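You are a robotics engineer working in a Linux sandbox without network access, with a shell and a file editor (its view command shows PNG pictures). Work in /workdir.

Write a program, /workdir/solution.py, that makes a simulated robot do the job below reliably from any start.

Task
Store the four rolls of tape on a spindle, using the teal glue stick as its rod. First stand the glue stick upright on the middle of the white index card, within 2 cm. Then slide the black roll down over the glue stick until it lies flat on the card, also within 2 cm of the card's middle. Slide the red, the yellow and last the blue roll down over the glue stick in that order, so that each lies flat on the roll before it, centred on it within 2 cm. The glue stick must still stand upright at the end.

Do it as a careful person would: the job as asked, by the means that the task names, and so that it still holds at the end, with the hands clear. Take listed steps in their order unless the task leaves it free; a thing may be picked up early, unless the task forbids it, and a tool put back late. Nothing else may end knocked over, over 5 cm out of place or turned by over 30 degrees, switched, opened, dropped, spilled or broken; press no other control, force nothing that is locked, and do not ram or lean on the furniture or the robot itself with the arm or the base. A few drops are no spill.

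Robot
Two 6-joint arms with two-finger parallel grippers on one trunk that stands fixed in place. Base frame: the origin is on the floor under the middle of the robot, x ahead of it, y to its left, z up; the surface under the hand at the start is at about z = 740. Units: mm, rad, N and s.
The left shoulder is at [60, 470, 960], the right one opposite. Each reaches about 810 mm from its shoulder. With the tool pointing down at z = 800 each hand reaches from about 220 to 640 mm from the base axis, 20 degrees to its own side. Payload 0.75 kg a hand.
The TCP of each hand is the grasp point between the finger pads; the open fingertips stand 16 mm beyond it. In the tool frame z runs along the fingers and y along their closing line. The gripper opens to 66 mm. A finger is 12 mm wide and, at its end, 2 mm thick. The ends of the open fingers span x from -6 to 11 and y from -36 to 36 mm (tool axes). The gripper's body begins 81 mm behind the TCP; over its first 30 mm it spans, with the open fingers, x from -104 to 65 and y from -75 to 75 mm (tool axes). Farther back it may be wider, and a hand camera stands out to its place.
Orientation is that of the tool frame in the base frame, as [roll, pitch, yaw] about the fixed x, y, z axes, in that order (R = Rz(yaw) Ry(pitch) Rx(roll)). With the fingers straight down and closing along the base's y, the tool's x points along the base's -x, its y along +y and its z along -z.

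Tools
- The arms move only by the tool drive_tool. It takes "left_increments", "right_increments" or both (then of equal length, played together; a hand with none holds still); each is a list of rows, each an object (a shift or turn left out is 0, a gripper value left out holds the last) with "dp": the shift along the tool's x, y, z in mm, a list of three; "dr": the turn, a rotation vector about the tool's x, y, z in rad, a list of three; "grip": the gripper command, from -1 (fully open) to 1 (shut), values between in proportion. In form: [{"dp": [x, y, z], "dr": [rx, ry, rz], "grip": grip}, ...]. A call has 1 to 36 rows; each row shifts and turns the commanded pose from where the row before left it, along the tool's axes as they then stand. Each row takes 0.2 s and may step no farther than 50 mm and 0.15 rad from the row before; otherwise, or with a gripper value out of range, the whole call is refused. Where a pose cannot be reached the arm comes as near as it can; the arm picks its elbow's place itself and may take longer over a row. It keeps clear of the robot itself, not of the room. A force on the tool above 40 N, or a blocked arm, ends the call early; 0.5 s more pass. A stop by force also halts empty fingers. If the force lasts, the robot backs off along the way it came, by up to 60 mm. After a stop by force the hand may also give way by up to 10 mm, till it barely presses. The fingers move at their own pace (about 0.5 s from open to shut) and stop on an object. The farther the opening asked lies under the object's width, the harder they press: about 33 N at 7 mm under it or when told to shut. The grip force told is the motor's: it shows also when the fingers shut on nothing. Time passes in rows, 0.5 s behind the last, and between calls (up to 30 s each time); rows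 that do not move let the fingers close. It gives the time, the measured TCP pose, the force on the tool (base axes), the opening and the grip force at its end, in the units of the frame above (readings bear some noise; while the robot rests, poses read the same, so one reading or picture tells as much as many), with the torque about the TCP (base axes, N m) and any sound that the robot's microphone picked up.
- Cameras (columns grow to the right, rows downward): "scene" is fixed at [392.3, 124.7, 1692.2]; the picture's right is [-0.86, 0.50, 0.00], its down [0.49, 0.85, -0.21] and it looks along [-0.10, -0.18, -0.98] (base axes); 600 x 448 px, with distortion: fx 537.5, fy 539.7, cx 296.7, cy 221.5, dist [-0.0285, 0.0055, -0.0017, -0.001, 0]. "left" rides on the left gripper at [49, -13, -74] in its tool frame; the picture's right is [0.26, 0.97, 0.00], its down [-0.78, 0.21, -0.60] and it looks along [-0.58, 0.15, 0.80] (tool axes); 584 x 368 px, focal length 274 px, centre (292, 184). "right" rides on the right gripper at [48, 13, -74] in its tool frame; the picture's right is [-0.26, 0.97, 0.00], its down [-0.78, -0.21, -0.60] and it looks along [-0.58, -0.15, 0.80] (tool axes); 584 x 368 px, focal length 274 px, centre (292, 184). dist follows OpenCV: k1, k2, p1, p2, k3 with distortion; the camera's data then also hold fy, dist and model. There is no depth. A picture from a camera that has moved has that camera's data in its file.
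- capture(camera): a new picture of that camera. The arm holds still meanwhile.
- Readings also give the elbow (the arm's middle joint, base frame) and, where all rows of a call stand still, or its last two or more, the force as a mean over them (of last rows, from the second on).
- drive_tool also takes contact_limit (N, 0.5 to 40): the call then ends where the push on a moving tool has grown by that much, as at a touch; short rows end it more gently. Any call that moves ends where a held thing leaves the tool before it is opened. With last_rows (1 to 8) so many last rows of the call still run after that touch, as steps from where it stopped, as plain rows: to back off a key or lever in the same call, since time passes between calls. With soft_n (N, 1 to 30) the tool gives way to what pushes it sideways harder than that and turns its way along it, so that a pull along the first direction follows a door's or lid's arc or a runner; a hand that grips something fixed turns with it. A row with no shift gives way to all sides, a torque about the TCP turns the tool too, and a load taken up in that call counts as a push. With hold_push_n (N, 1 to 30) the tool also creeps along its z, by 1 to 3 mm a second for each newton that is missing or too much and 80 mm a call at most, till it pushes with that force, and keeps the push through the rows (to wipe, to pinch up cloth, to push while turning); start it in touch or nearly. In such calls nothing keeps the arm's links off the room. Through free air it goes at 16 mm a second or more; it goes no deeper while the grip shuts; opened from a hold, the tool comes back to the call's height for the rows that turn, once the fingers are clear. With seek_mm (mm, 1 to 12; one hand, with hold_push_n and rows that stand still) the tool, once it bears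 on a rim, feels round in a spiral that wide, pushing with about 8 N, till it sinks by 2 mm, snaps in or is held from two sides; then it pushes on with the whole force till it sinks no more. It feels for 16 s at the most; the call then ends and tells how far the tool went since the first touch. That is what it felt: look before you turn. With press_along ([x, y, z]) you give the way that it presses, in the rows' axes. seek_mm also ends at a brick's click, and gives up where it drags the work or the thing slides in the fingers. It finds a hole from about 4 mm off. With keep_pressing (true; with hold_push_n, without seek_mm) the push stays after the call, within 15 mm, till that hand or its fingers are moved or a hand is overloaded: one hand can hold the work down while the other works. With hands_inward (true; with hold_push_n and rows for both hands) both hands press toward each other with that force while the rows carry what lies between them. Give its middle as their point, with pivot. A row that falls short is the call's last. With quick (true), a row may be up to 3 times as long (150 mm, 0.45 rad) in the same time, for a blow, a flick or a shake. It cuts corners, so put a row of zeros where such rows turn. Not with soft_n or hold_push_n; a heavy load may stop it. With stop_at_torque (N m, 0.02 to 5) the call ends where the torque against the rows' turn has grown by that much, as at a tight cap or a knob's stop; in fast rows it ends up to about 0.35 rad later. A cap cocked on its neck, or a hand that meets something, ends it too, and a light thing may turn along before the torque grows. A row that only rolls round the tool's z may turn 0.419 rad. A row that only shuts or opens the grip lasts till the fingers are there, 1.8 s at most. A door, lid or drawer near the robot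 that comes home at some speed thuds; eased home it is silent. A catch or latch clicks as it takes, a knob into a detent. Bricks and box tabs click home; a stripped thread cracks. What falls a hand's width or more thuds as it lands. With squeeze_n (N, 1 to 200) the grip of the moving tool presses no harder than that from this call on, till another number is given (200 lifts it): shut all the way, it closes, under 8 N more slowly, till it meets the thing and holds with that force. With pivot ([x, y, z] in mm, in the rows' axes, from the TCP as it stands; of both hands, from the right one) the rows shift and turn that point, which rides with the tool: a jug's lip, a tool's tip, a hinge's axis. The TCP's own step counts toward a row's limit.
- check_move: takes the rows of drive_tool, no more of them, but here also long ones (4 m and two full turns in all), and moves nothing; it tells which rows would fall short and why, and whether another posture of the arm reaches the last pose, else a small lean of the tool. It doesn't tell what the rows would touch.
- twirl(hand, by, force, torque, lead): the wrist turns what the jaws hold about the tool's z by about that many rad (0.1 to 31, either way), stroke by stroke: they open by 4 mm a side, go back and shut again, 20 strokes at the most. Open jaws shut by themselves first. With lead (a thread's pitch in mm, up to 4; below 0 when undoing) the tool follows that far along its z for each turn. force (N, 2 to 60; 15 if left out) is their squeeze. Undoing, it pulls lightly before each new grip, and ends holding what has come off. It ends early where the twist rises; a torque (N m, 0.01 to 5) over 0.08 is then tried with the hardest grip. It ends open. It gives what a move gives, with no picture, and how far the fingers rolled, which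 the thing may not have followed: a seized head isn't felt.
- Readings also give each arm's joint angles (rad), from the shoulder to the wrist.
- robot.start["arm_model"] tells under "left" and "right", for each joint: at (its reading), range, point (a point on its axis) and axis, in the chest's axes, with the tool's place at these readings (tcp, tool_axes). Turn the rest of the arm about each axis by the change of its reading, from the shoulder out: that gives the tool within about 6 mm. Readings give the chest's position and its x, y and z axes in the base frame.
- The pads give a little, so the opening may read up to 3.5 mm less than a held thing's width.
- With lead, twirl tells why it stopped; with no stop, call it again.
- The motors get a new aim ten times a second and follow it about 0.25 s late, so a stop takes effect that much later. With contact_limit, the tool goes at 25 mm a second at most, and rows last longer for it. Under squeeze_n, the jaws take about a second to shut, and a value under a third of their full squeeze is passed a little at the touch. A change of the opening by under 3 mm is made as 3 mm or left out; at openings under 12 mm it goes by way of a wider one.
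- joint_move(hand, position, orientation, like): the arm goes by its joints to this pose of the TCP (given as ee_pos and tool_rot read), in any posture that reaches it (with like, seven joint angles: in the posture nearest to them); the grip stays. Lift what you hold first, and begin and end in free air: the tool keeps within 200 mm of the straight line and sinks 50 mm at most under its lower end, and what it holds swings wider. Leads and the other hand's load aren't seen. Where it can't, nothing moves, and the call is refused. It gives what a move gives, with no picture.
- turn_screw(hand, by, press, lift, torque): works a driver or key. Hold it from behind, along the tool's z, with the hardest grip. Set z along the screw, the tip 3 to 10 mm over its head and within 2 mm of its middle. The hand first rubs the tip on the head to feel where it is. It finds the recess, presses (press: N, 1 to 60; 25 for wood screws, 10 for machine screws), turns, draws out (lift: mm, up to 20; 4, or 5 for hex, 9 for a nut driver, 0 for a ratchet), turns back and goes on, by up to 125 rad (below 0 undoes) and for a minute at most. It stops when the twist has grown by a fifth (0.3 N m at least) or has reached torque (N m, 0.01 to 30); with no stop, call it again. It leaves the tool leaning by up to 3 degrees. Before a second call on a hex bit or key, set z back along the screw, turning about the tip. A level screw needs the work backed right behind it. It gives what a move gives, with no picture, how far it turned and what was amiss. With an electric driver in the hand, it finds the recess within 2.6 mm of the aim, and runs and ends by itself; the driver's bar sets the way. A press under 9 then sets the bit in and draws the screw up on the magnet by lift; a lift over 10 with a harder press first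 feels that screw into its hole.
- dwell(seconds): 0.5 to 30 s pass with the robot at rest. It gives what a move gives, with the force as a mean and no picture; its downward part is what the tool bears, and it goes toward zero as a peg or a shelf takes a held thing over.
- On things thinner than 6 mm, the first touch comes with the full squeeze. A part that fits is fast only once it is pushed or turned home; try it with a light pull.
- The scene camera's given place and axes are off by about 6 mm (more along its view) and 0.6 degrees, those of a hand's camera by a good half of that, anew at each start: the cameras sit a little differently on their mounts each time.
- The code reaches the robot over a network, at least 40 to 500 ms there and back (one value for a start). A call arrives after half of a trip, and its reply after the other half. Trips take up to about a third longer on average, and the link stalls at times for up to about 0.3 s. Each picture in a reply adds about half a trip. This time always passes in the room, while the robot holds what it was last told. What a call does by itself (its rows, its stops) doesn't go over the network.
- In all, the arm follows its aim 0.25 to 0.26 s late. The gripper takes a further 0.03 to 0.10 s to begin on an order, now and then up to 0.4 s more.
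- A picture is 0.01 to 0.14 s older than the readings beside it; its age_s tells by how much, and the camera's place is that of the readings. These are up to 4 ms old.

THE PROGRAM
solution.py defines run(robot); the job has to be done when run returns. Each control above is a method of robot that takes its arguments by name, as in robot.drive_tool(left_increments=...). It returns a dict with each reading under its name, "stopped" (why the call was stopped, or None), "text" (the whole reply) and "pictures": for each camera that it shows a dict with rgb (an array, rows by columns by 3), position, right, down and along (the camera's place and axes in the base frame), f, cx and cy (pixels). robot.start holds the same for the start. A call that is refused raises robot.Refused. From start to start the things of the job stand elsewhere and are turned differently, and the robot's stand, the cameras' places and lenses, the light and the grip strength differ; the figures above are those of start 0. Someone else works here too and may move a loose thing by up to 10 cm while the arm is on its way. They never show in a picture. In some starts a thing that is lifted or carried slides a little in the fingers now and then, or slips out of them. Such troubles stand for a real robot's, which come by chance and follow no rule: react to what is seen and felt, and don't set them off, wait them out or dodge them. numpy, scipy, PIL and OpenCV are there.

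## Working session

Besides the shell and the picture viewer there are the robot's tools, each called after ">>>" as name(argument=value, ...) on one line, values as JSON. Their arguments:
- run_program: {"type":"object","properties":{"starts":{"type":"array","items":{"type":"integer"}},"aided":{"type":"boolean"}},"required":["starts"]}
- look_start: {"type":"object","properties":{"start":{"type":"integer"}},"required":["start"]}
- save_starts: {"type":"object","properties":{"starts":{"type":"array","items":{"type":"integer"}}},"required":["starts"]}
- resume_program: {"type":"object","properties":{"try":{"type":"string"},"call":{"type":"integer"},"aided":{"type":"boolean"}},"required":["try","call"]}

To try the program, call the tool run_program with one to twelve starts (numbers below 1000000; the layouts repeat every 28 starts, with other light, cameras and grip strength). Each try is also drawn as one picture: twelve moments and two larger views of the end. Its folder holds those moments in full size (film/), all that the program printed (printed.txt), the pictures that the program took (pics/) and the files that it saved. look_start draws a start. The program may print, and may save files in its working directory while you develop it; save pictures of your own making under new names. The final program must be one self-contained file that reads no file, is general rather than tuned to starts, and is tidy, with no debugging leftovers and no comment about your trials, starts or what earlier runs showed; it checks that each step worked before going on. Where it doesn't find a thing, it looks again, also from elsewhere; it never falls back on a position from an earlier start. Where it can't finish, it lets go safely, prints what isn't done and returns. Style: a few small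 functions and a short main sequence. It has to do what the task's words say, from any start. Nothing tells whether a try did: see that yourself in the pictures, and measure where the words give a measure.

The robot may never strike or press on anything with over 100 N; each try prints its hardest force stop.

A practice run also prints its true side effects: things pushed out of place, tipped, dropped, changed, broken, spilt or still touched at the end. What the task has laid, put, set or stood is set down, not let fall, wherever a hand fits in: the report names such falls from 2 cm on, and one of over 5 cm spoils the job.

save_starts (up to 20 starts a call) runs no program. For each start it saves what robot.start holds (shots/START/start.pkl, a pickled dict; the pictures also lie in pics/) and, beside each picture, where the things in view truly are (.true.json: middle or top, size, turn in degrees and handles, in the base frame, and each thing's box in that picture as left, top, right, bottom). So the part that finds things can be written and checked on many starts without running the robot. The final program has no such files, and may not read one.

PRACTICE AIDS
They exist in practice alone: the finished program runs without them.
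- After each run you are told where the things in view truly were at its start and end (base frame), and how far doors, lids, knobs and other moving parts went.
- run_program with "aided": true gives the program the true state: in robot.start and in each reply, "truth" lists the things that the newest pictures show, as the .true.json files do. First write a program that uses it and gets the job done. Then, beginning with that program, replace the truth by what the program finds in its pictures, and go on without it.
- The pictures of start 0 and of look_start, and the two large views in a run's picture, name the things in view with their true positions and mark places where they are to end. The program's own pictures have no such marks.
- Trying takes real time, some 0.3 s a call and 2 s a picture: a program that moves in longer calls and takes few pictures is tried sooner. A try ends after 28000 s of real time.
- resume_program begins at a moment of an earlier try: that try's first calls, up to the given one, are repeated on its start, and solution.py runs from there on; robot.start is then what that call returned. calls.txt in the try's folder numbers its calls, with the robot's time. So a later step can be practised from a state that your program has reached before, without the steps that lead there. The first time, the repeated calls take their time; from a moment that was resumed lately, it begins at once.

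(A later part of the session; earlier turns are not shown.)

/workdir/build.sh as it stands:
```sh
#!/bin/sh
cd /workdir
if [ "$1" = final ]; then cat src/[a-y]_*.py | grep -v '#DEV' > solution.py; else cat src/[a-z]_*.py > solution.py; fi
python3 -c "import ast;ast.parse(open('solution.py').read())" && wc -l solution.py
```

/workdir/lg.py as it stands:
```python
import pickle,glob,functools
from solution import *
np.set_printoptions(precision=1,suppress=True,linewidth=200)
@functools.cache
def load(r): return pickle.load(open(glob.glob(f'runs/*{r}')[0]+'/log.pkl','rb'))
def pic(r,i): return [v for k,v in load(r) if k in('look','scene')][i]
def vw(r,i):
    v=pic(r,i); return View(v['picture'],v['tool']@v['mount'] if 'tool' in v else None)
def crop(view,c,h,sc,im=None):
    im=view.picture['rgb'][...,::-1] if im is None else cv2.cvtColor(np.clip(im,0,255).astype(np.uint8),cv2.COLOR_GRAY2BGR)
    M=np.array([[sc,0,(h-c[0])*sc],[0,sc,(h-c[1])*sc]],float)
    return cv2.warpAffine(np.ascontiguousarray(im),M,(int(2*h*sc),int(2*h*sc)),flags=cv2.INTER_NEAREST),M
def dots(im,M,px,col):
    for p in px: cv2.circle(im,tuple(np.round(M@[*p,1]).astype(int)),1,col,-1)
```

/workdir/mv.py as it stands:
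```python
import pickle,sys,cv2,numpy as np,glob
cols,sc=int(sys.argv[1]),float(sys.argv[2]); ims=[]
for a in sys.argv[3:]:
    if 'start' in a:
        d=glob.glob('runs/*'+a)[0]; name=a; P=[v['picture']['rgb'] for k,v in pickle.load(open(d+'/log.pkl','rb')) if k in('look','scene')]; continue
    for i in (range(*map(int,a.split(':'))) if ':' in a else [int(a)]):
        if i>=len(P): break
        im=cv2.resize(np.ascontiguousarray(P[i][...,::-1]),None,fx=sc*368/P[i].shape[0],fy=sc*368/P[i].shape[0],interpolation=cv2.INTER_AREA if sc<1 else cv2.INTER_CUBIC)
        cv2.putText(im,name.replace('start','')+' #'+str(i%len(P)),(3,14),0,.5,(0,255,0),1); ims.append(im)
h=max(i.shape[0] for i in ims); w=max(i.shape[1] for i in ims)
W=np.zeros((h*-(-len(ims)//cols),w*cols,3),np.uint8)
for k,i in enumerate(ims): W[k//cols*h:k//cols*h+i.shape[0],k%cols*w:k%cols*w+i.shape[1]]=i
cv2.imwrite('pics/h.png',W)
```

>>> run_program(starts=[28,29,30,32], aided=true)

```text
start 28: the program ran to its end; ended at 1337 s after 431 calls; force stops 0; side effects: tape red on the floor; tape red was dropped, not set down; tape black was dropped, not set down; picture: runs/017_start28/film.png
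truly, at the start (base frame, mm): glue stick middle [470.0, 100.0, 781.0], turned -90.0 degrees; index card middle [310.0, 22.0, 740.0], turned -158.0 degrees; insulating tape roll middle [460.0, -107.0, 749.0], turned 8.0 degrees; insulating tape roll middle [487.0, -255.0, 749.0], turned 9.0 degrees; insulating tape roll middle [296.0, -168.0, 749.0], turned -162.0 degrees; insulating tape roll middle [412.0, 187.0, 749.0], turned -116.0 degrees; glue stick cap middle [470.0, 100.0, 820.0], turned -90.0 degrees; large gear wheel middle [595.0, 159.0, 825.0], turned -90.0 degrees; large gear wheel middle [591.0, 205.0, 825.0], turned -90.0 degrees; large gear wheel middle [623.0, 184.0, 825.0], turned -90.0 degrees; five-hole strut middle [596.0, 275.0, 826.0], turned 10.0 degrees; five-hole strut middle [595.0, 291.0, 826.0], turned 7.0 degrees; five-hole strut middle [594.0, 307.0, 826.0], turned 4.0 degrees; four-hole strut middle [716.0, 155.0, 826.0], turned 2.0 degrees; three-hole strut middle [670.0, 286.0, 826.0], turned 103.0 degrees; kitchen scale tare button middle [578.0, -121.0, 759.0], slid to -0.0 (shut 0.0, open 2.0)
truly, at the end (base frame, mm): glue stick middle [309.0, 22.0, 781.0], turned -135.0 degrees; index card middle [310.0, 22.0, 740.0], turned -158.0 degrees; insulating tape roll middle [310.0, 21.0, 750.0], turned -38.0 degrees; insulating tape roll middle [296.0, -168.0, 749.0], turned -162.0 degrees; insulating tape roll middle [412.0, 187.0, 749.0], turned -116.0 degrees; plastic bag middle [584.0, 426.0, 886.0]; five-hole strut middle [594.0, 307.0, 826.0], turned 4.0 degrees; computer power button middle [699.0, -500.0, 970.0], slid to -0.0 (shut 0.0, open 2.0); five-hole strut middle [595.0, 291.0, 826.0], turned 7.0 degrees;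 dust cloth middle [593.0, -476.0, 741.0], its own corners [[497.0, -382.0, 741.0], [496.0, -569.0, 742.0], [682.0, -563.0, 744.0], [684.0, -376.0, 743.0]], 95% lying open; five-hole strut middle [596.0, 275.0, 826.0], turned 10.0 degrees; small model wheel middle [675.0, 447.0, 831.0], turned -90.0 degrees; sorting tray middle [677.0, 322.0, 840.0], turned -86.0 degrees; large gear wheel middle [591.0, 205.0, 825.0], turned -90.0 degrees; square axle middle [676.0, 299.0, 828.0], turned 121.0 degrees; three-hole strut middle [670.0, 286.0, 826.0], turned 103.0 degrees
truly, parts that move: kitchen scale tare button slides from 0 (shut) to 2 (open) mm: -0 at the start, -0 to -0 on the way, -0 at the end; computer power button slides from 0 (shut) to 2 (open) mm: -0 at the start, -0 to -0 on the way, -0 at the end
setback: sabotage 70
setback: sabotage 90
setback: the red roll is not to be seen
setback: the red roll is not to be seen
setback: the red roll is not to be seen
setback: the red roll is not to be seen
setback: the red roll is not to be seen
Stopped, as the red roll is not to be seen. Not done: slide the red roll on; slide the yellow roll on; slide the blue roll on

start 29: the program ran to its end; ended at 1973 s after 1118 calls; force stops 0; side effects: tape blue was dropped, not set down; tape red was dropped, not set down; tape yellow was dropped, not set down; tape black was dropped, not set down; picture: runs/017_start29/film.png
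truly, at the start (base frame, mm): glue stick middle [420.0, 50.0, 781.0], turned -90.0 degrees; index card middle [293.0, -60.0, 740.0], turned 160.0 degrees; insulating tape roll middle [438.0, -159.0, 749.0], turned 136.0 degrees; insulating tape roll middle [415.0, -336.0, 749.0], turned -20.0 degrees; insulating tape roll middle [296.0, -282.0, 749.0], turned 110.0 degrees; insulating tape roll middle [368.0, 213.0, 749.0], turned 125.0 degrees; glue stick cap middle [420.0, 50.0, 820.0], turned -90.0 degrees; dust cloth middle [543.0, -526.0, 741.0], its own corners [[447.0, -432.0, 741.0], [446.0, -619.0, 742.0], [632.0, -613.0, 744.0], [634.0, -426.0, 743.0]], 95% lying open; kitchen scale tare button middle [528.0, -171.0, 759.0], slid to -0.0 (shut 0.0, open 2.0); rubber stamp middle [740.0, -410.0, 779.0], turned -80.0 degrees; large gear wheel middle [573.0, 134.0, 825.0], turned -90.0 degrees; kitchen scale middle [610.0, -110.0, 749.0], turned -86.0 degrees; five-hole strut middle [546.0, 225.0, 826.0], turned 10.0 degrees; five-hole strut middle [545.0, 241.0, 826.0], turned 7.0 degrees; desktop computer middle [807.0, -550.0, 875.0], turned -90.0 degrees; five-hole strut middle [544.0, 257.0, 826.0], turned 4.0 degrees
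truly, at the end (base frame, mm): glue stick middle [295.0, -61.0, 781.0], turned -122.0 degrees; index card middle [293.0, -60.0, 740.0], turned 160.0 degrees; insulating tape roll middle [295.0, -60.0, 750.0], turned 168.0 degrees; insulating tape roll middle [296.0, -61.0, 769.0], turned 16.0 degrees; insulating tape roll middle [298.0, -61.0, 788.0], turned 132.0 degrees; insulating tape roll middle [194.0, -136.0, 766.0], turned -66.0 degrees; plastic bag middle [534.0, 376.0, 886.0]; large gear wheel middle [522.0, 415.0, 825.0], turned -90.0 degrees; dust cloth middle [543.0, -526.0, 741.0], its own corners [[447.0, -432.0, 741.0], [446.0, -619.0, 742.0], [632.0, -613.0, 744.0], [634.0, -426.0, 743.0]], 95% lying open; small model wheel middle [625.0, 397.0, 831.0], turned -90.0 degrees; five-hole strut middle [544.0, 257.0, 826.0], turned 4.0 degrees; five-hole strut middle [545.0, 241.0, 826.0], turned 7.0 degrees; three-hole strut middle [652.0, 394.0, 826.0], turned -86.0 degrees; five-hole strut middle [546.0, 225.0, 826.0], turned 10.0 degrees; sorting tray middle [627.0, 272.0, 840.0], turned -86.0 degrees; three-hole strut middle [688.0, 421.0, 826.0], turned -8.0 degrees
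truly, parts that move: kitchen scale tare button slides from 0 (shut) to 2 (open) mm: -0 at the start, -0 to -0 on the way, -0 at the end; computer power button slides from 0 (shut) to 2 (open) mm: -0 at the start, -0 to -0 on the way, -0 at the end
setback: sabotage 50
setback: the glue stick leaned
setback: the glue stick leaned
setback: the glue stick leaned
setback: the glue stick leaned
setback: sabotage 0
setback: sabotage 50
setback: sabotage 50
setback: the blue roll is no longer where it was
setback: the blue roll is not to be seen
setback: the blue roll is no longer where it was
setback: the blue roll is out of reach
setback: the blue roll is no longer where it was
Stopped, as the blue roll is no longer where it was. Not done: slide the blue roll on

start 30: the program ran to its end; ended at 810 s after 406 calls; force stops 0; side effects: tape black was dropped, not set down; tape red was dropped, not set down; tape blue was dropped, not set down; tape yellow was dropped, not set down; picture: runs/017_start30/film.png
truly, at the start (base frame, mm): glue stick middle [420.0, 50.0, 781.0], turned -90.0 degrees; index card middle [295.0, -71.0, 740.0], turned -35.0 degrees; insulating tape roll middle [415.0, -233.0, 749.0], turned -145.0 degrees; insulating tape roll middle [439.0, -352.0, 749.0], turned 6.0 degrees; insulating tape roll middle [301.0, -253.0, 749.0], turned 168.0 degrees; insulating tape roll middle [303.0, 170.0, 749.0], turned 123.0 degrees; glue stick cap middle [420.0, 50.0, 820.0], turned -90.0 degrees; large gear wheel middle [545.0, 109.0, 825.0], turned -90.0 degrees; large gear wheel middle [541.0, 155.0, 825.0], turned -90.0 degrees; large gear wheel middle [573.0, 134.0, 825.0], turned -90.0 degrees; kitchen scale tare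 button middle [528.0, -171.0, 759.0], slid to -0.0 (shut 0.0, open 2.0); five-hole strut middle [546.0, 225.0, 826.0], turned 10.0 degrees; five-hole strut middle [545.0, 241.0, 826.0], turned 7.0 degrees; five-hole strut middle [544.0, 257.0, 826.0], turned 4.0 degrees; kitchen scale middle [610.0, -110.0, 749.0], turned -86.0 degrees; bent strut middle [680.0, 221.0, 837.0], turned -75.0 degrees
truly, at the end (base frame, mm): glue stick middle [296.0, -71.0, 781.0], turned -135.0 degrees; index card middle [295.0, -71.0, 740.0], turned -35.0 degrees; insulating tape roll middle [296.0, -72.0, 750.0], turned -75.0 degrees; insulating tape roll middle [296.0, -71.0, 769.0], turned -15.0 degrees; insulating tape roll middle [296.0, -72.0, 788.0], turned -157.0 degrees; insulating tape roll middle [296.0, -71.0, 807.0], turned 167.0 degrees; plastic bag middle [534.0, 376.0, 886.0]; dust cloth middle [543.0, -526.0, 741.0], its own corners [[447.0, -432.0, 741.0], [446.0, -619.0, 742.0], [632.0, -613.0, 744.0], [634.0, -426.0, 743.0]], 95% lying open; five-hole strut middle [544.0, 257.0, 826.0], turned 4.0 degrees; five-hole strut middle [545.0, 241.0, 826.0], turned 7.0 degrees; five-hole strut middle [546.0, 225.0, 826.0], turned 10.0 degrees; sorting tray middle [627.0, 272.0, 840.0], turned -86.0 degrees; parts tub middle [627.0, 272.0, 805.0], turned -86.0 degrees; large gear wheel middle [541.0, 155.0, 825.0], turned -90.0 degrees; glue stick cap middle [296.0, -71.0, 820.0], turned -135.0 degrees
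truly, parts that move: kitchen scale tare button slides from 0 (shut) to 2 (open) mm: -0 at the start, -0 to -0 on the way, -0 at the end; computer power button slides from 0 (shut) to 2 (open) mm: -0 at the start, -0 to -0 on the way, -0 at the end
setback: the black roll is no longer where it was
setback: sabotage 0
setback: sabotage 70
setback: sabotage 70
setback: sabotage 70
setback: the left hand does not get to its place

start 32: the program ran to its end; ended at 694 s after 289 calls; force stops 0; side effects: tape red was dropped, not set down; tape yellow was dropped, not set down; tape black was dropped, not set down; picture: runs/017_start32/film.png
truly, at the start (base frame, mm): glue stick middle [470.0, 100.0, 781.0], turned -90.0 degrees; index card middle [338.0, 53.0, 740.0], turned -65.0 degrees; insulating tape roll middle [483.0, -84.0, 749.0], turned 65.0 degrees; insulating tape roll middle [551.0, -309.0, 749.0], turned 116.0 degrees; insulating tape roll middle [404.0, -176.0, 749.0], turned -76.0 degrees; insulating tape roll middle [450.0, 173.0, 749.0], turned 158.0 degrees; glue stick cap middle [470.0, 100.0, 820.0], turned -90.0 degrees; large gear wheel middle [595.0, 159.0, 825.0], turned -90.0 degrees; large gear wheel middle [591.0, 205.0, 825.0], turned -90.0 degrees; large gear wheel middle [623.0, 184.0, 825.0], turned -90.0 degrees; five-hole strut middle [596.0, 275.0, 826.0], turned 10.0 degrees; five-hole strut middle [595.0, 291.0, 826.0], turned 7.0 degrees; five-hole strut middle [594.0, 307.0, 826.0], turned 4.0 degrees; kitchen scale tare button middle [578.0, -121.0, 759.0], slid to -0.0 (shut 0.0, open 2.0); bent strut middle [692.0, 289.0, 836.0], turned 91.0 degrees; kitchen scale middle [660.0, -60.0, 749.0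], turned -86.0 degrees
truly, at the end (base frame, mm): index card middle [338.0, 53.0, 740.0], turned -65.0 degrees; insulating tape roll middle [340.0, 53.0, 750.0], turned 95.0 degrees; insulating tape roll middle [339.0, 53.0, 769.0], turned 162.0 degrees; insulating tape roll middle [339.0, 52.0, 788.0], turned -61.0 degrees; insulating tape roll middle [337.0, 53.0, 807.0], turned -81.0 degrees; plastic bag middle [584.0, 426.0, 886.0]; five-hole strut middle [594.0, 307.0, 826.0], turned 4.0 degrees; five-hole strut middle [595.0, 291.0, 826.0], turned 7.0 degrees; dust cloth middle [593.0, -476.0, 741.0], its own corners [[497.0, -382.0, 741.0], [495.0, -569.0, 742.0], [682.0, -563.0, 744.0], [684.0, -376.0, 743.0]], 95% lying open; five-hole strut middle [596.0, 275.0, 826.0], turned 10.0 degrees; sorting tray middle [677.0, 322.0, 840.0], turned -86.0 degrees; large gear wheel middle [591.0, 205.0, 825.0], turned -90.0 degrees; parts tub middle [677.0, 322.0, 805.0], turned -86.0 degrees; large gear wheel middle [623.0, 184.0, 825.0], turned -90.0 degrees; large gear wheel middle [595.0, 159.0, 825.0], turned -90.0 degrees
truly, parts that move: kitchen scale tare button slides from 0 (shut) to 2 (open) mm: -0 at the start, -0 to -0 on the way, -0 at the end; computer power button slides from 0 (shut) to 2 (open) mm: -0 at the start, -0 to -0 on the way, -0 at the end
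setback: sabotage 50
setback: sabotage 0
setback: sabotage 90
setback: sabotage 0
```

```bash
cd /workdir && ./build.sh; python3 rep.py 017
```

```text
1062 solution.py
017_start28 cal 6/0.6 6/0.6 Fmax 4.7 pics 150 | glue l t11 c19 slide#20 z90 [-1 1 5 -1 0] | black r t0 c55 | black r t25 c50 <100 heard: thud> !!c100#33 z165 sabotage 70 | black r t11 c23 e0.5 | red r t0 c100 <166 heard: thud, thud> !!c166#54 z160 sabotage 90 !!c220#73 z271 the red roll is not to be seen !!c272#92 z267 the red roll is not to be seen !!c324#111 z267 the red roll is not to be seen !!c376#130 z266 the red roll is not to be seen !!c428#149 z267 the red roll is not to be seen
017_start29 cal 6/0.6 6/1.0 Fmax 8.0 pics 208 | glue l t11 c19 slide#21 z57 [1 0 3 0 0] | black r t0 c80 !!c98#31 z163 sabotage 50 | glue r t0 c100 | glue r t0 c94 !!c130#40 z148 the glue stick leaned | glue r t0 c87 | glue r t0 c72 !!c165#49 z149 the glue stick leaned | glue r t0 c70 | glue r t0 c62 !!c197#58 z146 the glue stick leaned | glue r t0 c55 | glue r t0 c53 !!c229#67 z145 the glue stick leaned | glue r t0 c16 | black r t0 c72 e0.0 slide#89 z25 [-1 0 0 4 0] | red r t0 c55 !!c337#97 z149 sabotage 0 | yellow r t0 c100 !!c366#107 z161 sabotage 50 | yellow l t5 c26 e0.9 | blue l t5 c21 !!c434#127 z161 sabotage 50 | blue r t17 c39 !!c562#142 z122 the blue roll is no longer where it was !!c616#161 z270 the blue roll is not to be seen | blue r t25 c26 | blue r t-11 c23 !!c785#177 z144 the blue roll is no longer where it was !!c915#191 z267 the blue roll is out of reach | blue r t25 c26 | blue r t-5 c28 !!c1114#207 z140 the blue roll is no longer where it was
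017_start30 cal 6/0.6 6/0.5 Fmax 9.1 pics 107 | glue l t11 c19 | black r t0 c44 | black r t0 c96 !!c93#29 z143 the black roll is no longer where it was | black r t0 c30 <125 heard: thud> !!c126#37 z146 sabotage 0 | red r t0 c82 <159 heard: thud> !!c159#47 z164 sabotage 70 | red r t11 c22 slide#55 z125 [1 0 6 0 0] e0.6 | yellow r t0 c81 <226 heard: thud> !!c226#69 z160 sabotage 70 | yellow l t11 c23 e0.7 | blue l t11 c71 <295 heard: thud> !!c295#90 z161 sabotage 70 | blue l t11 c23 <315 arm can: row 3 (row 3: the arm would meet the robot's body; > <316 arm can: row 1 (row 1: the arm would meet the robot's body; > <317 arm can: row 1 (row 1: the arm would meet the robot's body; > <318 arm can: row 1 (row 1: the arm would meet the robot's body; > <319 arm can: row 1 (row 1: the arm would meet the robot's body; > <320 arm can: row 1 (row 1: the arm would meet the robot's body; > <321 arm can: row 1 (row 1: the arm would meet the robot's body; > <322 arm can: row 1 (row 1: the arm would meet the robot's body; > <323 arm can: row 1 (row 1: the arm would meet the robot's body; > <324 arm can: row 1 (row 1: the arm would meet the robot's body; > <325 arm can: row 1 (row 1: the arm would meet the robot's body; > <326 arm can: row 1 (row 1: the arm would meet the robot's body; > !!c326#94 z28 the left hand does not get to its place | blue r t0 c11 e0.7
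017_start32 cal 6/0.6 6/0.5 Fmax 4.9 pics 83 | glue l t11 c16 | black r t11 c51 <101 heard: thud> !!c101#31 z154 sabotage 50 | black r t17 c23 e1.4 | red r t11 c83 !!c178#51 z145 sabotage 0 | yellow r t11 c100 <209 heard: thud> !!c209#61 z161 sabotage 90 | yellow l t11 c23 e1.1 | blue l t-11 c21 !!c279#80 z150 sabotage 0
```

```bash
cd /workdir && python3 show.py 017_start29 look,card,scene,check,heldstick,move,grip,held 98 135 | cut -c1-150; python3 show.py 017_start30 look,card,scene,check,heldstick,grip 78 100 | cut -c1-150; python3 mv.py 4 0.65 017_start29 32 33 40 41 017_start30 27 28 29 30
```

```text
98 setback #31 text sabotage 50
102 truth tick[294, -62, 781] t0 roll[338, -84, 750] t0 roll[415, -336, 749] t0 roll[296, -282, 749] t0 roll[368, 213, 749] t0
102 roll #32 c yellow at [ 286. -284. 740.] score 0.99
102 roll #32 c blue at [353. 209. 740.] score 0.99
102 stick #32 at [282.9 -63.7 740. ] score 0.99 share 0.99
102 roll #32 c red at [ 405. -337. 740.] score 0.98
102 roll #32 c black at [327. -86. 740.] score 0.39
105 truth tick[294, -62, 781] t0 roll[338, -84, 750] t0 roll[415, -336, 749] t0 roll[296, -282, 749] t0 roll[368, 213, 749] t0
105 roll #33 c black at [326.7 -87.3 740.1] axis [0.3 0.3] score 0.79 share 1.0
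105 stick #33 at [282.5 -63.8 740. ] score 0.99 share 0.99
107 plan #33 thing glue stick side right cost 0.69 tilt 0.0 checks 2 clear 100.0 q0 [ 1.1 0.7 1.5 -0.5 1. 0.5] q1 [ 0.9 0.6 1.5 0.1 1. -0.1]
109 truth tick[294, -62, 781] t0 roll[338, -84, 750] t0 roll[415, -336, 749] t0 roll[296, -282, 749] t0 roll[368, 213, 749] t0
109 stick #34 at [282.8 -63.6 740. ] score 1.0 share 0.94
111 plan #34 thing glue stick side right cost 0.51 tilt 0.0 checks 2 clear 94.19 q0 [1. 0.6 1.5 0.1 1. 0. ] q1 [ 0.9 0.6 1.5 0.1 1. -0.1]
113 truth tick[294, -62, 781] t0 roll[338, -84, 750] t0 roll[415, -336, 749] t0 roll[296, -282, 749] t0 roll[368, 213, 749] t0
113 stick #35 at [282.1 -63.8 740. ] score 0.99 share 1.0
115 truth tick[294, -62, 781] t0 roll[338, -84, 750] t0 roll[415, -336, 749] t0 roll[296, -282, 749] t0 roll[368, 213, 749] t0
115 stick #36 at [282. -63.6 740. ] score 0.99 share 1.0
119 truth tick[294, -62, 781] t0 roll[338, -84, 750] t0 roll[415, -336, 749] t0 roll[296, -282, 749] t0 roll[368, 213, 749] t0
119 stick #37 at [281.9 -63.6 740. ] score 0.98 share 1.0
122 truth tick[294, -62, 782] t0 roll[338, -84, 750] t0 roll[415, -336, 749] t0 roll[296, -282, 749] t0 roll[368, 213, 749] t0
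124 truth tick[337, -85, 788] t0 roll[376, -102, 750] t0 roll[415, -336, 749] t0 roll[296, -282, 749] t0 roll[368, 213, 749] t0
127 truth tick[338, -85, 783] t0 roll[377, -103, 750] t0 roll[415, -336, 749] t0 roll[296, -282, 749] t0 roll[368, 213, 749] t0
130 setback #40 text the glue stick leaned
134 truth tick[338, -85, 781] t0 roll[377, -103, 750] t0 roll[415, -336, 749] t0 roll[296, -282, 749] t0 roll[368, 213, 749] t0
134 roll #41 c yellow at [ 286. -284. 740.] score 0.99
134 roll #41 c blue at [353. 209. 740.] score 0.99
134 stick #41 at [326.7 -87.8 740. ] score 0.96 share 0.97
134 roll #41 c red at [ 405. -336. 740.] score 0.98
134 roll #41 c black at [ 365. -105. 740.] score 0.46
78 truth tick[296, -72, 781] t0 roll[415, -233, 749] t0 roll[439, -352, 749] t0 roll[301, -253, 749] t0 roll[303, 170, 749] t0
78 stick #24 at [302.7 -75.1 740. ] score 0.96 share 1.0
79 move r [ 329.2 -488.3 1010.6] err [ 0.5 -0.4 -0.7] F -1.7 w 65.9 t 197.5
80 truth tick[296, -72, 781] t0 roll[415, -233, 749] t0 roll[439, -352, 749] t0 roll[301, -253, 749] t0 roll[303, 170, 749] t0
80 roll #25 c blue at [311. 165. 740.] score 0.99
80 stick #25 at [302.1 -75.7 740. ] score 0.55 share 0.76
80 roll #25 c black at [ 424. -240. 740.] score 0.99
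80 roll #25 c red at [ 448. -360. 740.] score 0.97
80 roll #25 c yellow at [ 309. -259. 740.] score 0.88
81 move r [338.8 -89.1 970.1] err [ 1.2 -0.9 -0.1] F -2.0 w 65.9 t 206.4
82 truth tick[296, -72, 781] t0 roll[415, -233, 749] t0 roll[439, -352, 749] t0 roll[301, -253, 749] t0 roll[303, 170, 749] t0
82 stick #26 at [303.2 -75.2 740. ] score 0.96 share 1.0
84 plan #26 thing black roll side right cost 0.46 tilt 0.0 checks 2 clear 44.23 q0 [ 0.6 0.6 1.8 -0.1 0.8 0.1] q1 [ 1.1 0.7 1.6 -0.1 0.9 0. ]
85 move r [ 398.7 -253.4 877.3] err [ 1.5 -0.4 2.7] F -1.8 w 65.9 t 212.2
86 truth tick[296, -72, 781] t0 roll[415, -233, 749] t0 roll[439, -352, 749] t0 roll[301, -253, 749] t0 roll[303, 170, 749] t0
86 roll #27 c black at [ 424.9 -236.5 740.9] axis [ 0.1 -0. ] score 0.97 share 1.0
87 move r [ 420.1 -237.9 805.7] err [ 0.5 -1.2 0.2] F 1.3 w 65.9 t 215.8
88 truth tick[296, -72, 781] t0 roll[362, -310, 749] t0 roll[439, -352, 749] t0 roll[301, -253, 749] t0 roll[303, 170, 749] t0
88 roll #28 c black at [ 530.5 -192.3 743.8] axis [-5.6 7.3] score 0.26 share 0.51
90 plan #28 thing black roll side right cost 0.62 tilt 0.0 checks 2 clear 96.41 q0 [ 0.6 0.9 1.1 -0.2 1.1 0.2] q1 [ 1.1 0.7 1.6 -0.1 0.9 0. ]
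91 move r [ 418.7 -236.8 887.4] err [ 1.4 -1. 2.6] F -5.9 w 65.9 t 221.0
92 move r [ 494.1 -192.1 883.9] err [ 0.6 1.6 -2.3] F 1.6 w 65.9 t 224.8
93 truth tick[296, -72, 781] t0 roll[362, -310, 749] t0 roll[439, -352, 749] t0 roll[301, -253, 749] t0 roll[303, 170, 749] t0
93 roll #29 c black at [ 532.6 -189.9 739.7] axis [-0.3 15.9] score 0.16 share 0.4
93 setback #29 text the black roll is no longer where it was
96 move r [ 330.4 -489.4 1010.2] err [-0.7 0.7 -0.3] F 2.5 w 65.9 t 233.8
97 truth tick[296, -72, 781] t0 roll[362, -310, 749] t0 roll[439, -352, 749] t0 roll[301, -253, 749] t0 roll[303, 170, 749] t0
97 roll #30 c blue at [311. 165. 740.] score 0.99
97 stick #30 at [302. -75.6 740. ] score 0.56 share 0.76
97 roll #30 c black at [ 370. -316. 740.] score 0.98
97 roll #30 c red at [ 448. -360. 740.] score 0.97
97 roll #30 c yellow at [ 309. -259. 740.] score 0.89
98 move r [339. -90. 968.] err [1. 0. 2.] F 0.3 w 65.9 t 243.1
99 truth tick[296, -72, 781] t0 roll[362, -310, 749] t0 roll[439, -352, 749] t0 roll[301, -253, 749] t0 roll[303, 170, 749] t0
99 stick #31 at [302.8 -75.1 740. ] score 0.96 share 1.0
```

View /workdir/pics/h.png

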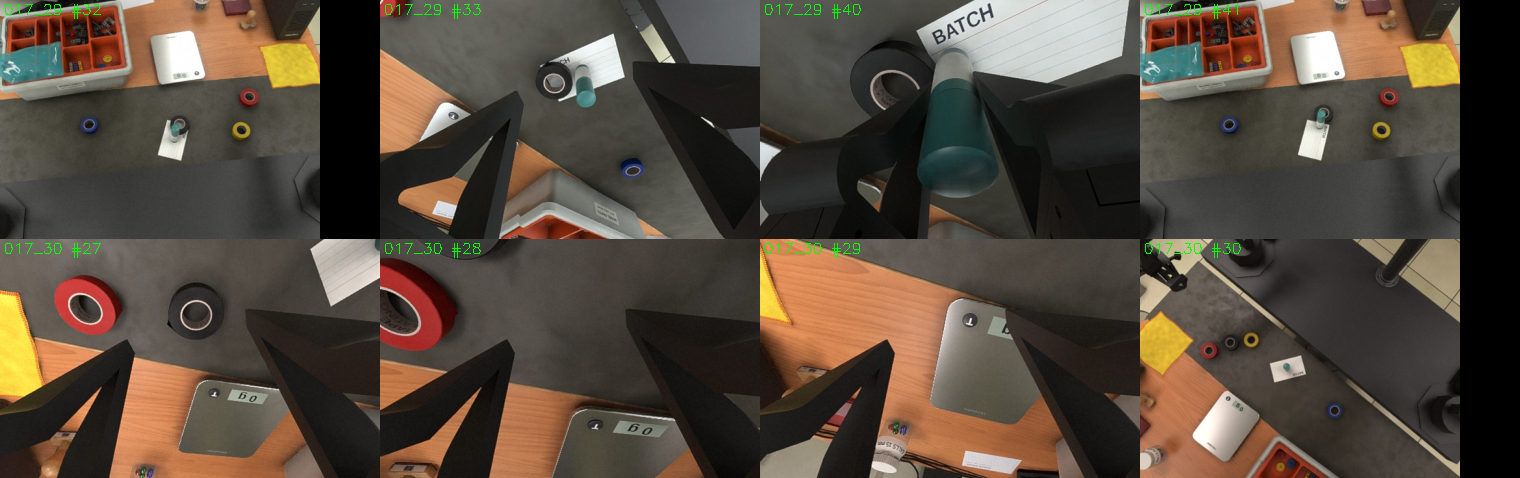

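```bash
cd /workdir && cat > t13.py <<'E'
from lg import *
import sys
from collections import defaultdict
D=defaultdict(list)
for d in sorted(glob.glob('runs/0*')):
    if d<'runs/'+sys.argv[1]: continue
    try: L=pickle.load(open(d+'/log.pkl','rb'))
    except Exception: continue
    ctx=None;n=-1;phase='survey'
    for k,v in L:
        if k=='plan': phase='home'
        if k=='grip': phase='held' if v['opening']<64.5 else 'after'
        if k=='scene': n+=1; phase='survey'; ctx='scene'
        if k=='look': n+=1; ctx=phase
        if k in('roll','stick'): D[k,ctx].append((round(float(v['score']),2),round(float(v.get('share',9)),2),d[5:].replace('start','')+'#%d'%n+v.get('c','')[:3]))
        if k=='heldstick': D[k,ctx].append((9,round(float(v['share']),2),d[5:].replace('start','')+'#%d'%n))
for k,v in D.items():
    v=[x for x in v if not x[2].startswith(('017_28','017_29'))]
    print(k,len(v)); print('   ',*sorted(v)[:7]); print('   ',*sorted(v,key=lambda x:x[1])[:7])
E
python3 t13.py 009 | tr -d "'"
```

```text
(roll, scene) 508
    (0.15, 9.0, 017_30#38bla) (0.24, 9.0, 009_5#35bla) (0.24, 9.0, 009_5#39bla) (0.24, 9.0, 009_5#41bla) (0.24, 9.0, 009_5#44bla) (0.24, 9.0, 009_5#45bla) (0.25, 9.0, 009_5#36bla)
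    (0.99, 9.0, 009_5#15bla) (0.99, 9.0, 009_5#15red) (0.99, 9.0, 009_5#15blu) (0.94, 9.0, 009_5#15yel) (0.99, 9.0, 009_5#21bla) (0.99, 9.0, 009_5#21red) (0.99, 9.0, 009_5#21blu)
(stick, scene) 153
    (0.55, 0.76, 017_30#25) (0.56, 0.76, 014_30#31) (0.56, 0.76, 017_30#30) (0.58, 0.62, 017_30#61) (0.58, 0.81, 017_30#23) (0.59, 0.71, 017_30#70) (0.61, 0.72, 017_30#83)
    (0.68, 0.47, 015_14#57) (0.63, 0.6, 017_32#74) (0.76, 0.62, 015_13#57) (0.58, 0.62, 017_30#61) (0.74, 0.65, 010_8#59) (0.76, 0.68, 015_15#57) (0.62, 0.69, 017_32#52)
(stick, home) 108
    (0.05, 0.05, 013_30#27) (0.07, 0.12, 014_31#20) (0.07, 0.12, 014_31#22) (0.07, 0.14, 014_31#24) (0.07, 0.14, 014_31#26) (0.07, 0.14, 014_31#28) (0.81, 0.72, 010_9#18)
    (0.05, 0.05, 013_30#27) (0.07, 0.12, 014_31#20) (0.07, 0.12, 014_31#22) (0.07, 0.14, 014_31#24) (0.07, 0.14, 014_31#26) (0.07, 0.14, 014_31#28) (0.84, 0.54, 016_37#17)
(heldstick, held) 83
    (9, 0.42, 013_33#25) (9, 0.44, 010_12#20) (9, 0.44, 016_37#19) (9, 0.45, 016_38#19) (9, 0.46, 013_28#25) (9, 0.47, 009_5#20) (9, 0.47, 015_16#19)
    (9, 0.42, 013_33#25) (9, 0.44, 010_12#20) (9, 0.44, 016_37#19) (9, 0.45, 016_38#19) (9, 0.46, 013_28#25) (9, 0.47, 009_5#20) (9, 0.47, 015_16#19)
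(roll, home) 233
    (0.16, 0.2, 009_6#24bla) (0.16, 0.4, 017_30#29bla) (0.26, 0.51, 017_30#28bla) (0.77, 1.0, 015_16#23bla) (0.85, 1.0, 017_32#65yel) (0.86, 1.0, 010_10#36red) (0.86, 1.0, 010_8#24bla)
    (0.16, 0.2, 009_6#24bla) (0.16, 0.4, 017_30#29bla) (0.26, 0.51, 017_30#28bla) (0.94, 1.0, 009_5#24bla) (0.95, 1.0, 009_5#25bla) (0.95, 1.0, 009_5#26bla) (0.91, 1.0, 009_6#23bla)
(roll, held) 424
    (0.17, 0.66, 009_6#36bla) (0.18, 0.67, 015_14#32bla) (0.2, 0.67, 010_12#32bla) (0.2, 0.67, 015_15#32bla) (0.22, 0.67, 015_16#38bla) (0.23, 0.69, 017_30#59red) (0.24, 0.68, 015_17#32bla)
    (0.4, 0.6, 010_9#31bla) (0.45, 0.62, 010_11#31bla) (0.41, 0.64, 009_6#35bla) (0.35, 0.64, 010_8#33bla) (0.39, 0.64, 015_13#31bla) (0.45, 0.64, 015_14#31bla) (0.41, 0.64, 015_17#31bla)
(stick, held) 196
    (0.69, 0.96, 015_14#30) (0.7, 0.86, 015_14#54) (0.7, 0.93, 015_14#42) (0.72, 0.92, 015_14#27) (0.73, 0.9, 015_14#39) (0.74, 0.93, 015_14#52) (0.74, 1.0, 010_8#29)
    (0.81, 0.67, 009_6#44) (0.85, 0.71, 015_14#40) (0.95, 0.74, 017_30#54) (0.84, 0.75, 015_14#28) (0.86, 0.75, 015_14#51) (0.96, 0.76, 017_32#37) (0.95, 0.78, 010_8#42)
(roll, after) 58
    (0.11, 0.48, 009_5#34bla) (0.16, 0.66, 009_6#49red) (0.18, 0.7, 015_16#39bla) (0.22, 0.72, 009_6#60yel) (0.22, 0.73, 010_12#33bla) (0.23, 0.69, 009_6#37bla) (0.24, 0.69, 010_9#33bla)
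    (0.11, 0.48, 009_5#34bla) (0.36, 0.61, 015_35#32bla) (0.55, 0.62, 015_15#56yel) (0.16, 0.66, 009_6#49red) (0.32, 0.67, 015_15#33bla) (0.23, 0.69, 009_6#37bla) (0.24, 0.69, 010_9#33bla)
(stick, after) 58
    (0.7, 0.78, 015_14#56) (0.72, 0.88, 015_14#33) (0.73, 0.93, 015_14#45) (0.88, 0.85, 010_8#58) (0.92, 0.93, 010_8#35) (0.92, 0.97, 010_8#47) (0.93, 0.86, 010_12#56)
    (0.97, 0.72, 015_16#78) (0.98, 0.76, 017_30#106) (0.7, 0.78, 015_14#56) (0.99, 0.79, 010_7#88) (0.94, 0.81, 015_13#69) (0.95, 0.83, 009_6#37) (0.88, 0.85, 010_8#58)
(roll, survey) 7
    (0.36, 0.77, 017_32#53red) (0.4, 0.72, 017_30#39bla) (0.43, 0.68, 009_5#46bla) (0.43, 0.69, 009_5#43bla) (0.44, 0.69, 009_5#40bla) (0.48, 0.69, 009_5#37bla) (0.58, 0.76, 017_32#82blu)
    (0.43, 0.68, 009_5#46bla) (0.48, 0.69, 009_5#37bla) (0.44, 0.69, 009_5#40bla) (0.43, 0.69, 009_5#43bla) (0.4, 0.72, 017_30#39bla) (0.58, 0.76, 017_32#82blu) (0.36, 0.77, 017_32#53red)
(stick, survey) 10
    (0.72, 0.83, 015_14#58) (0.94, 0.94, 017_30#71) (0.94, 0.96, 017_30#62) (0.96, 1.0, 014_30#32) (0.96, 1.0, 017_30#24) (0.96, 1.0, 017_30#26) (0.96, 1.0, 017_30#31)
    (0.72, 0.83, 015_14#58) (0.99, 0.88, 017_32#82) (0.94, 0.94, 017_30#71) (0.98, 0.96, 017_30#39) (0.94, 0.96, 017_30#62) (0.98, 0.97, 017_32#53) (0.96, 1.0, 014_30#32)
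```

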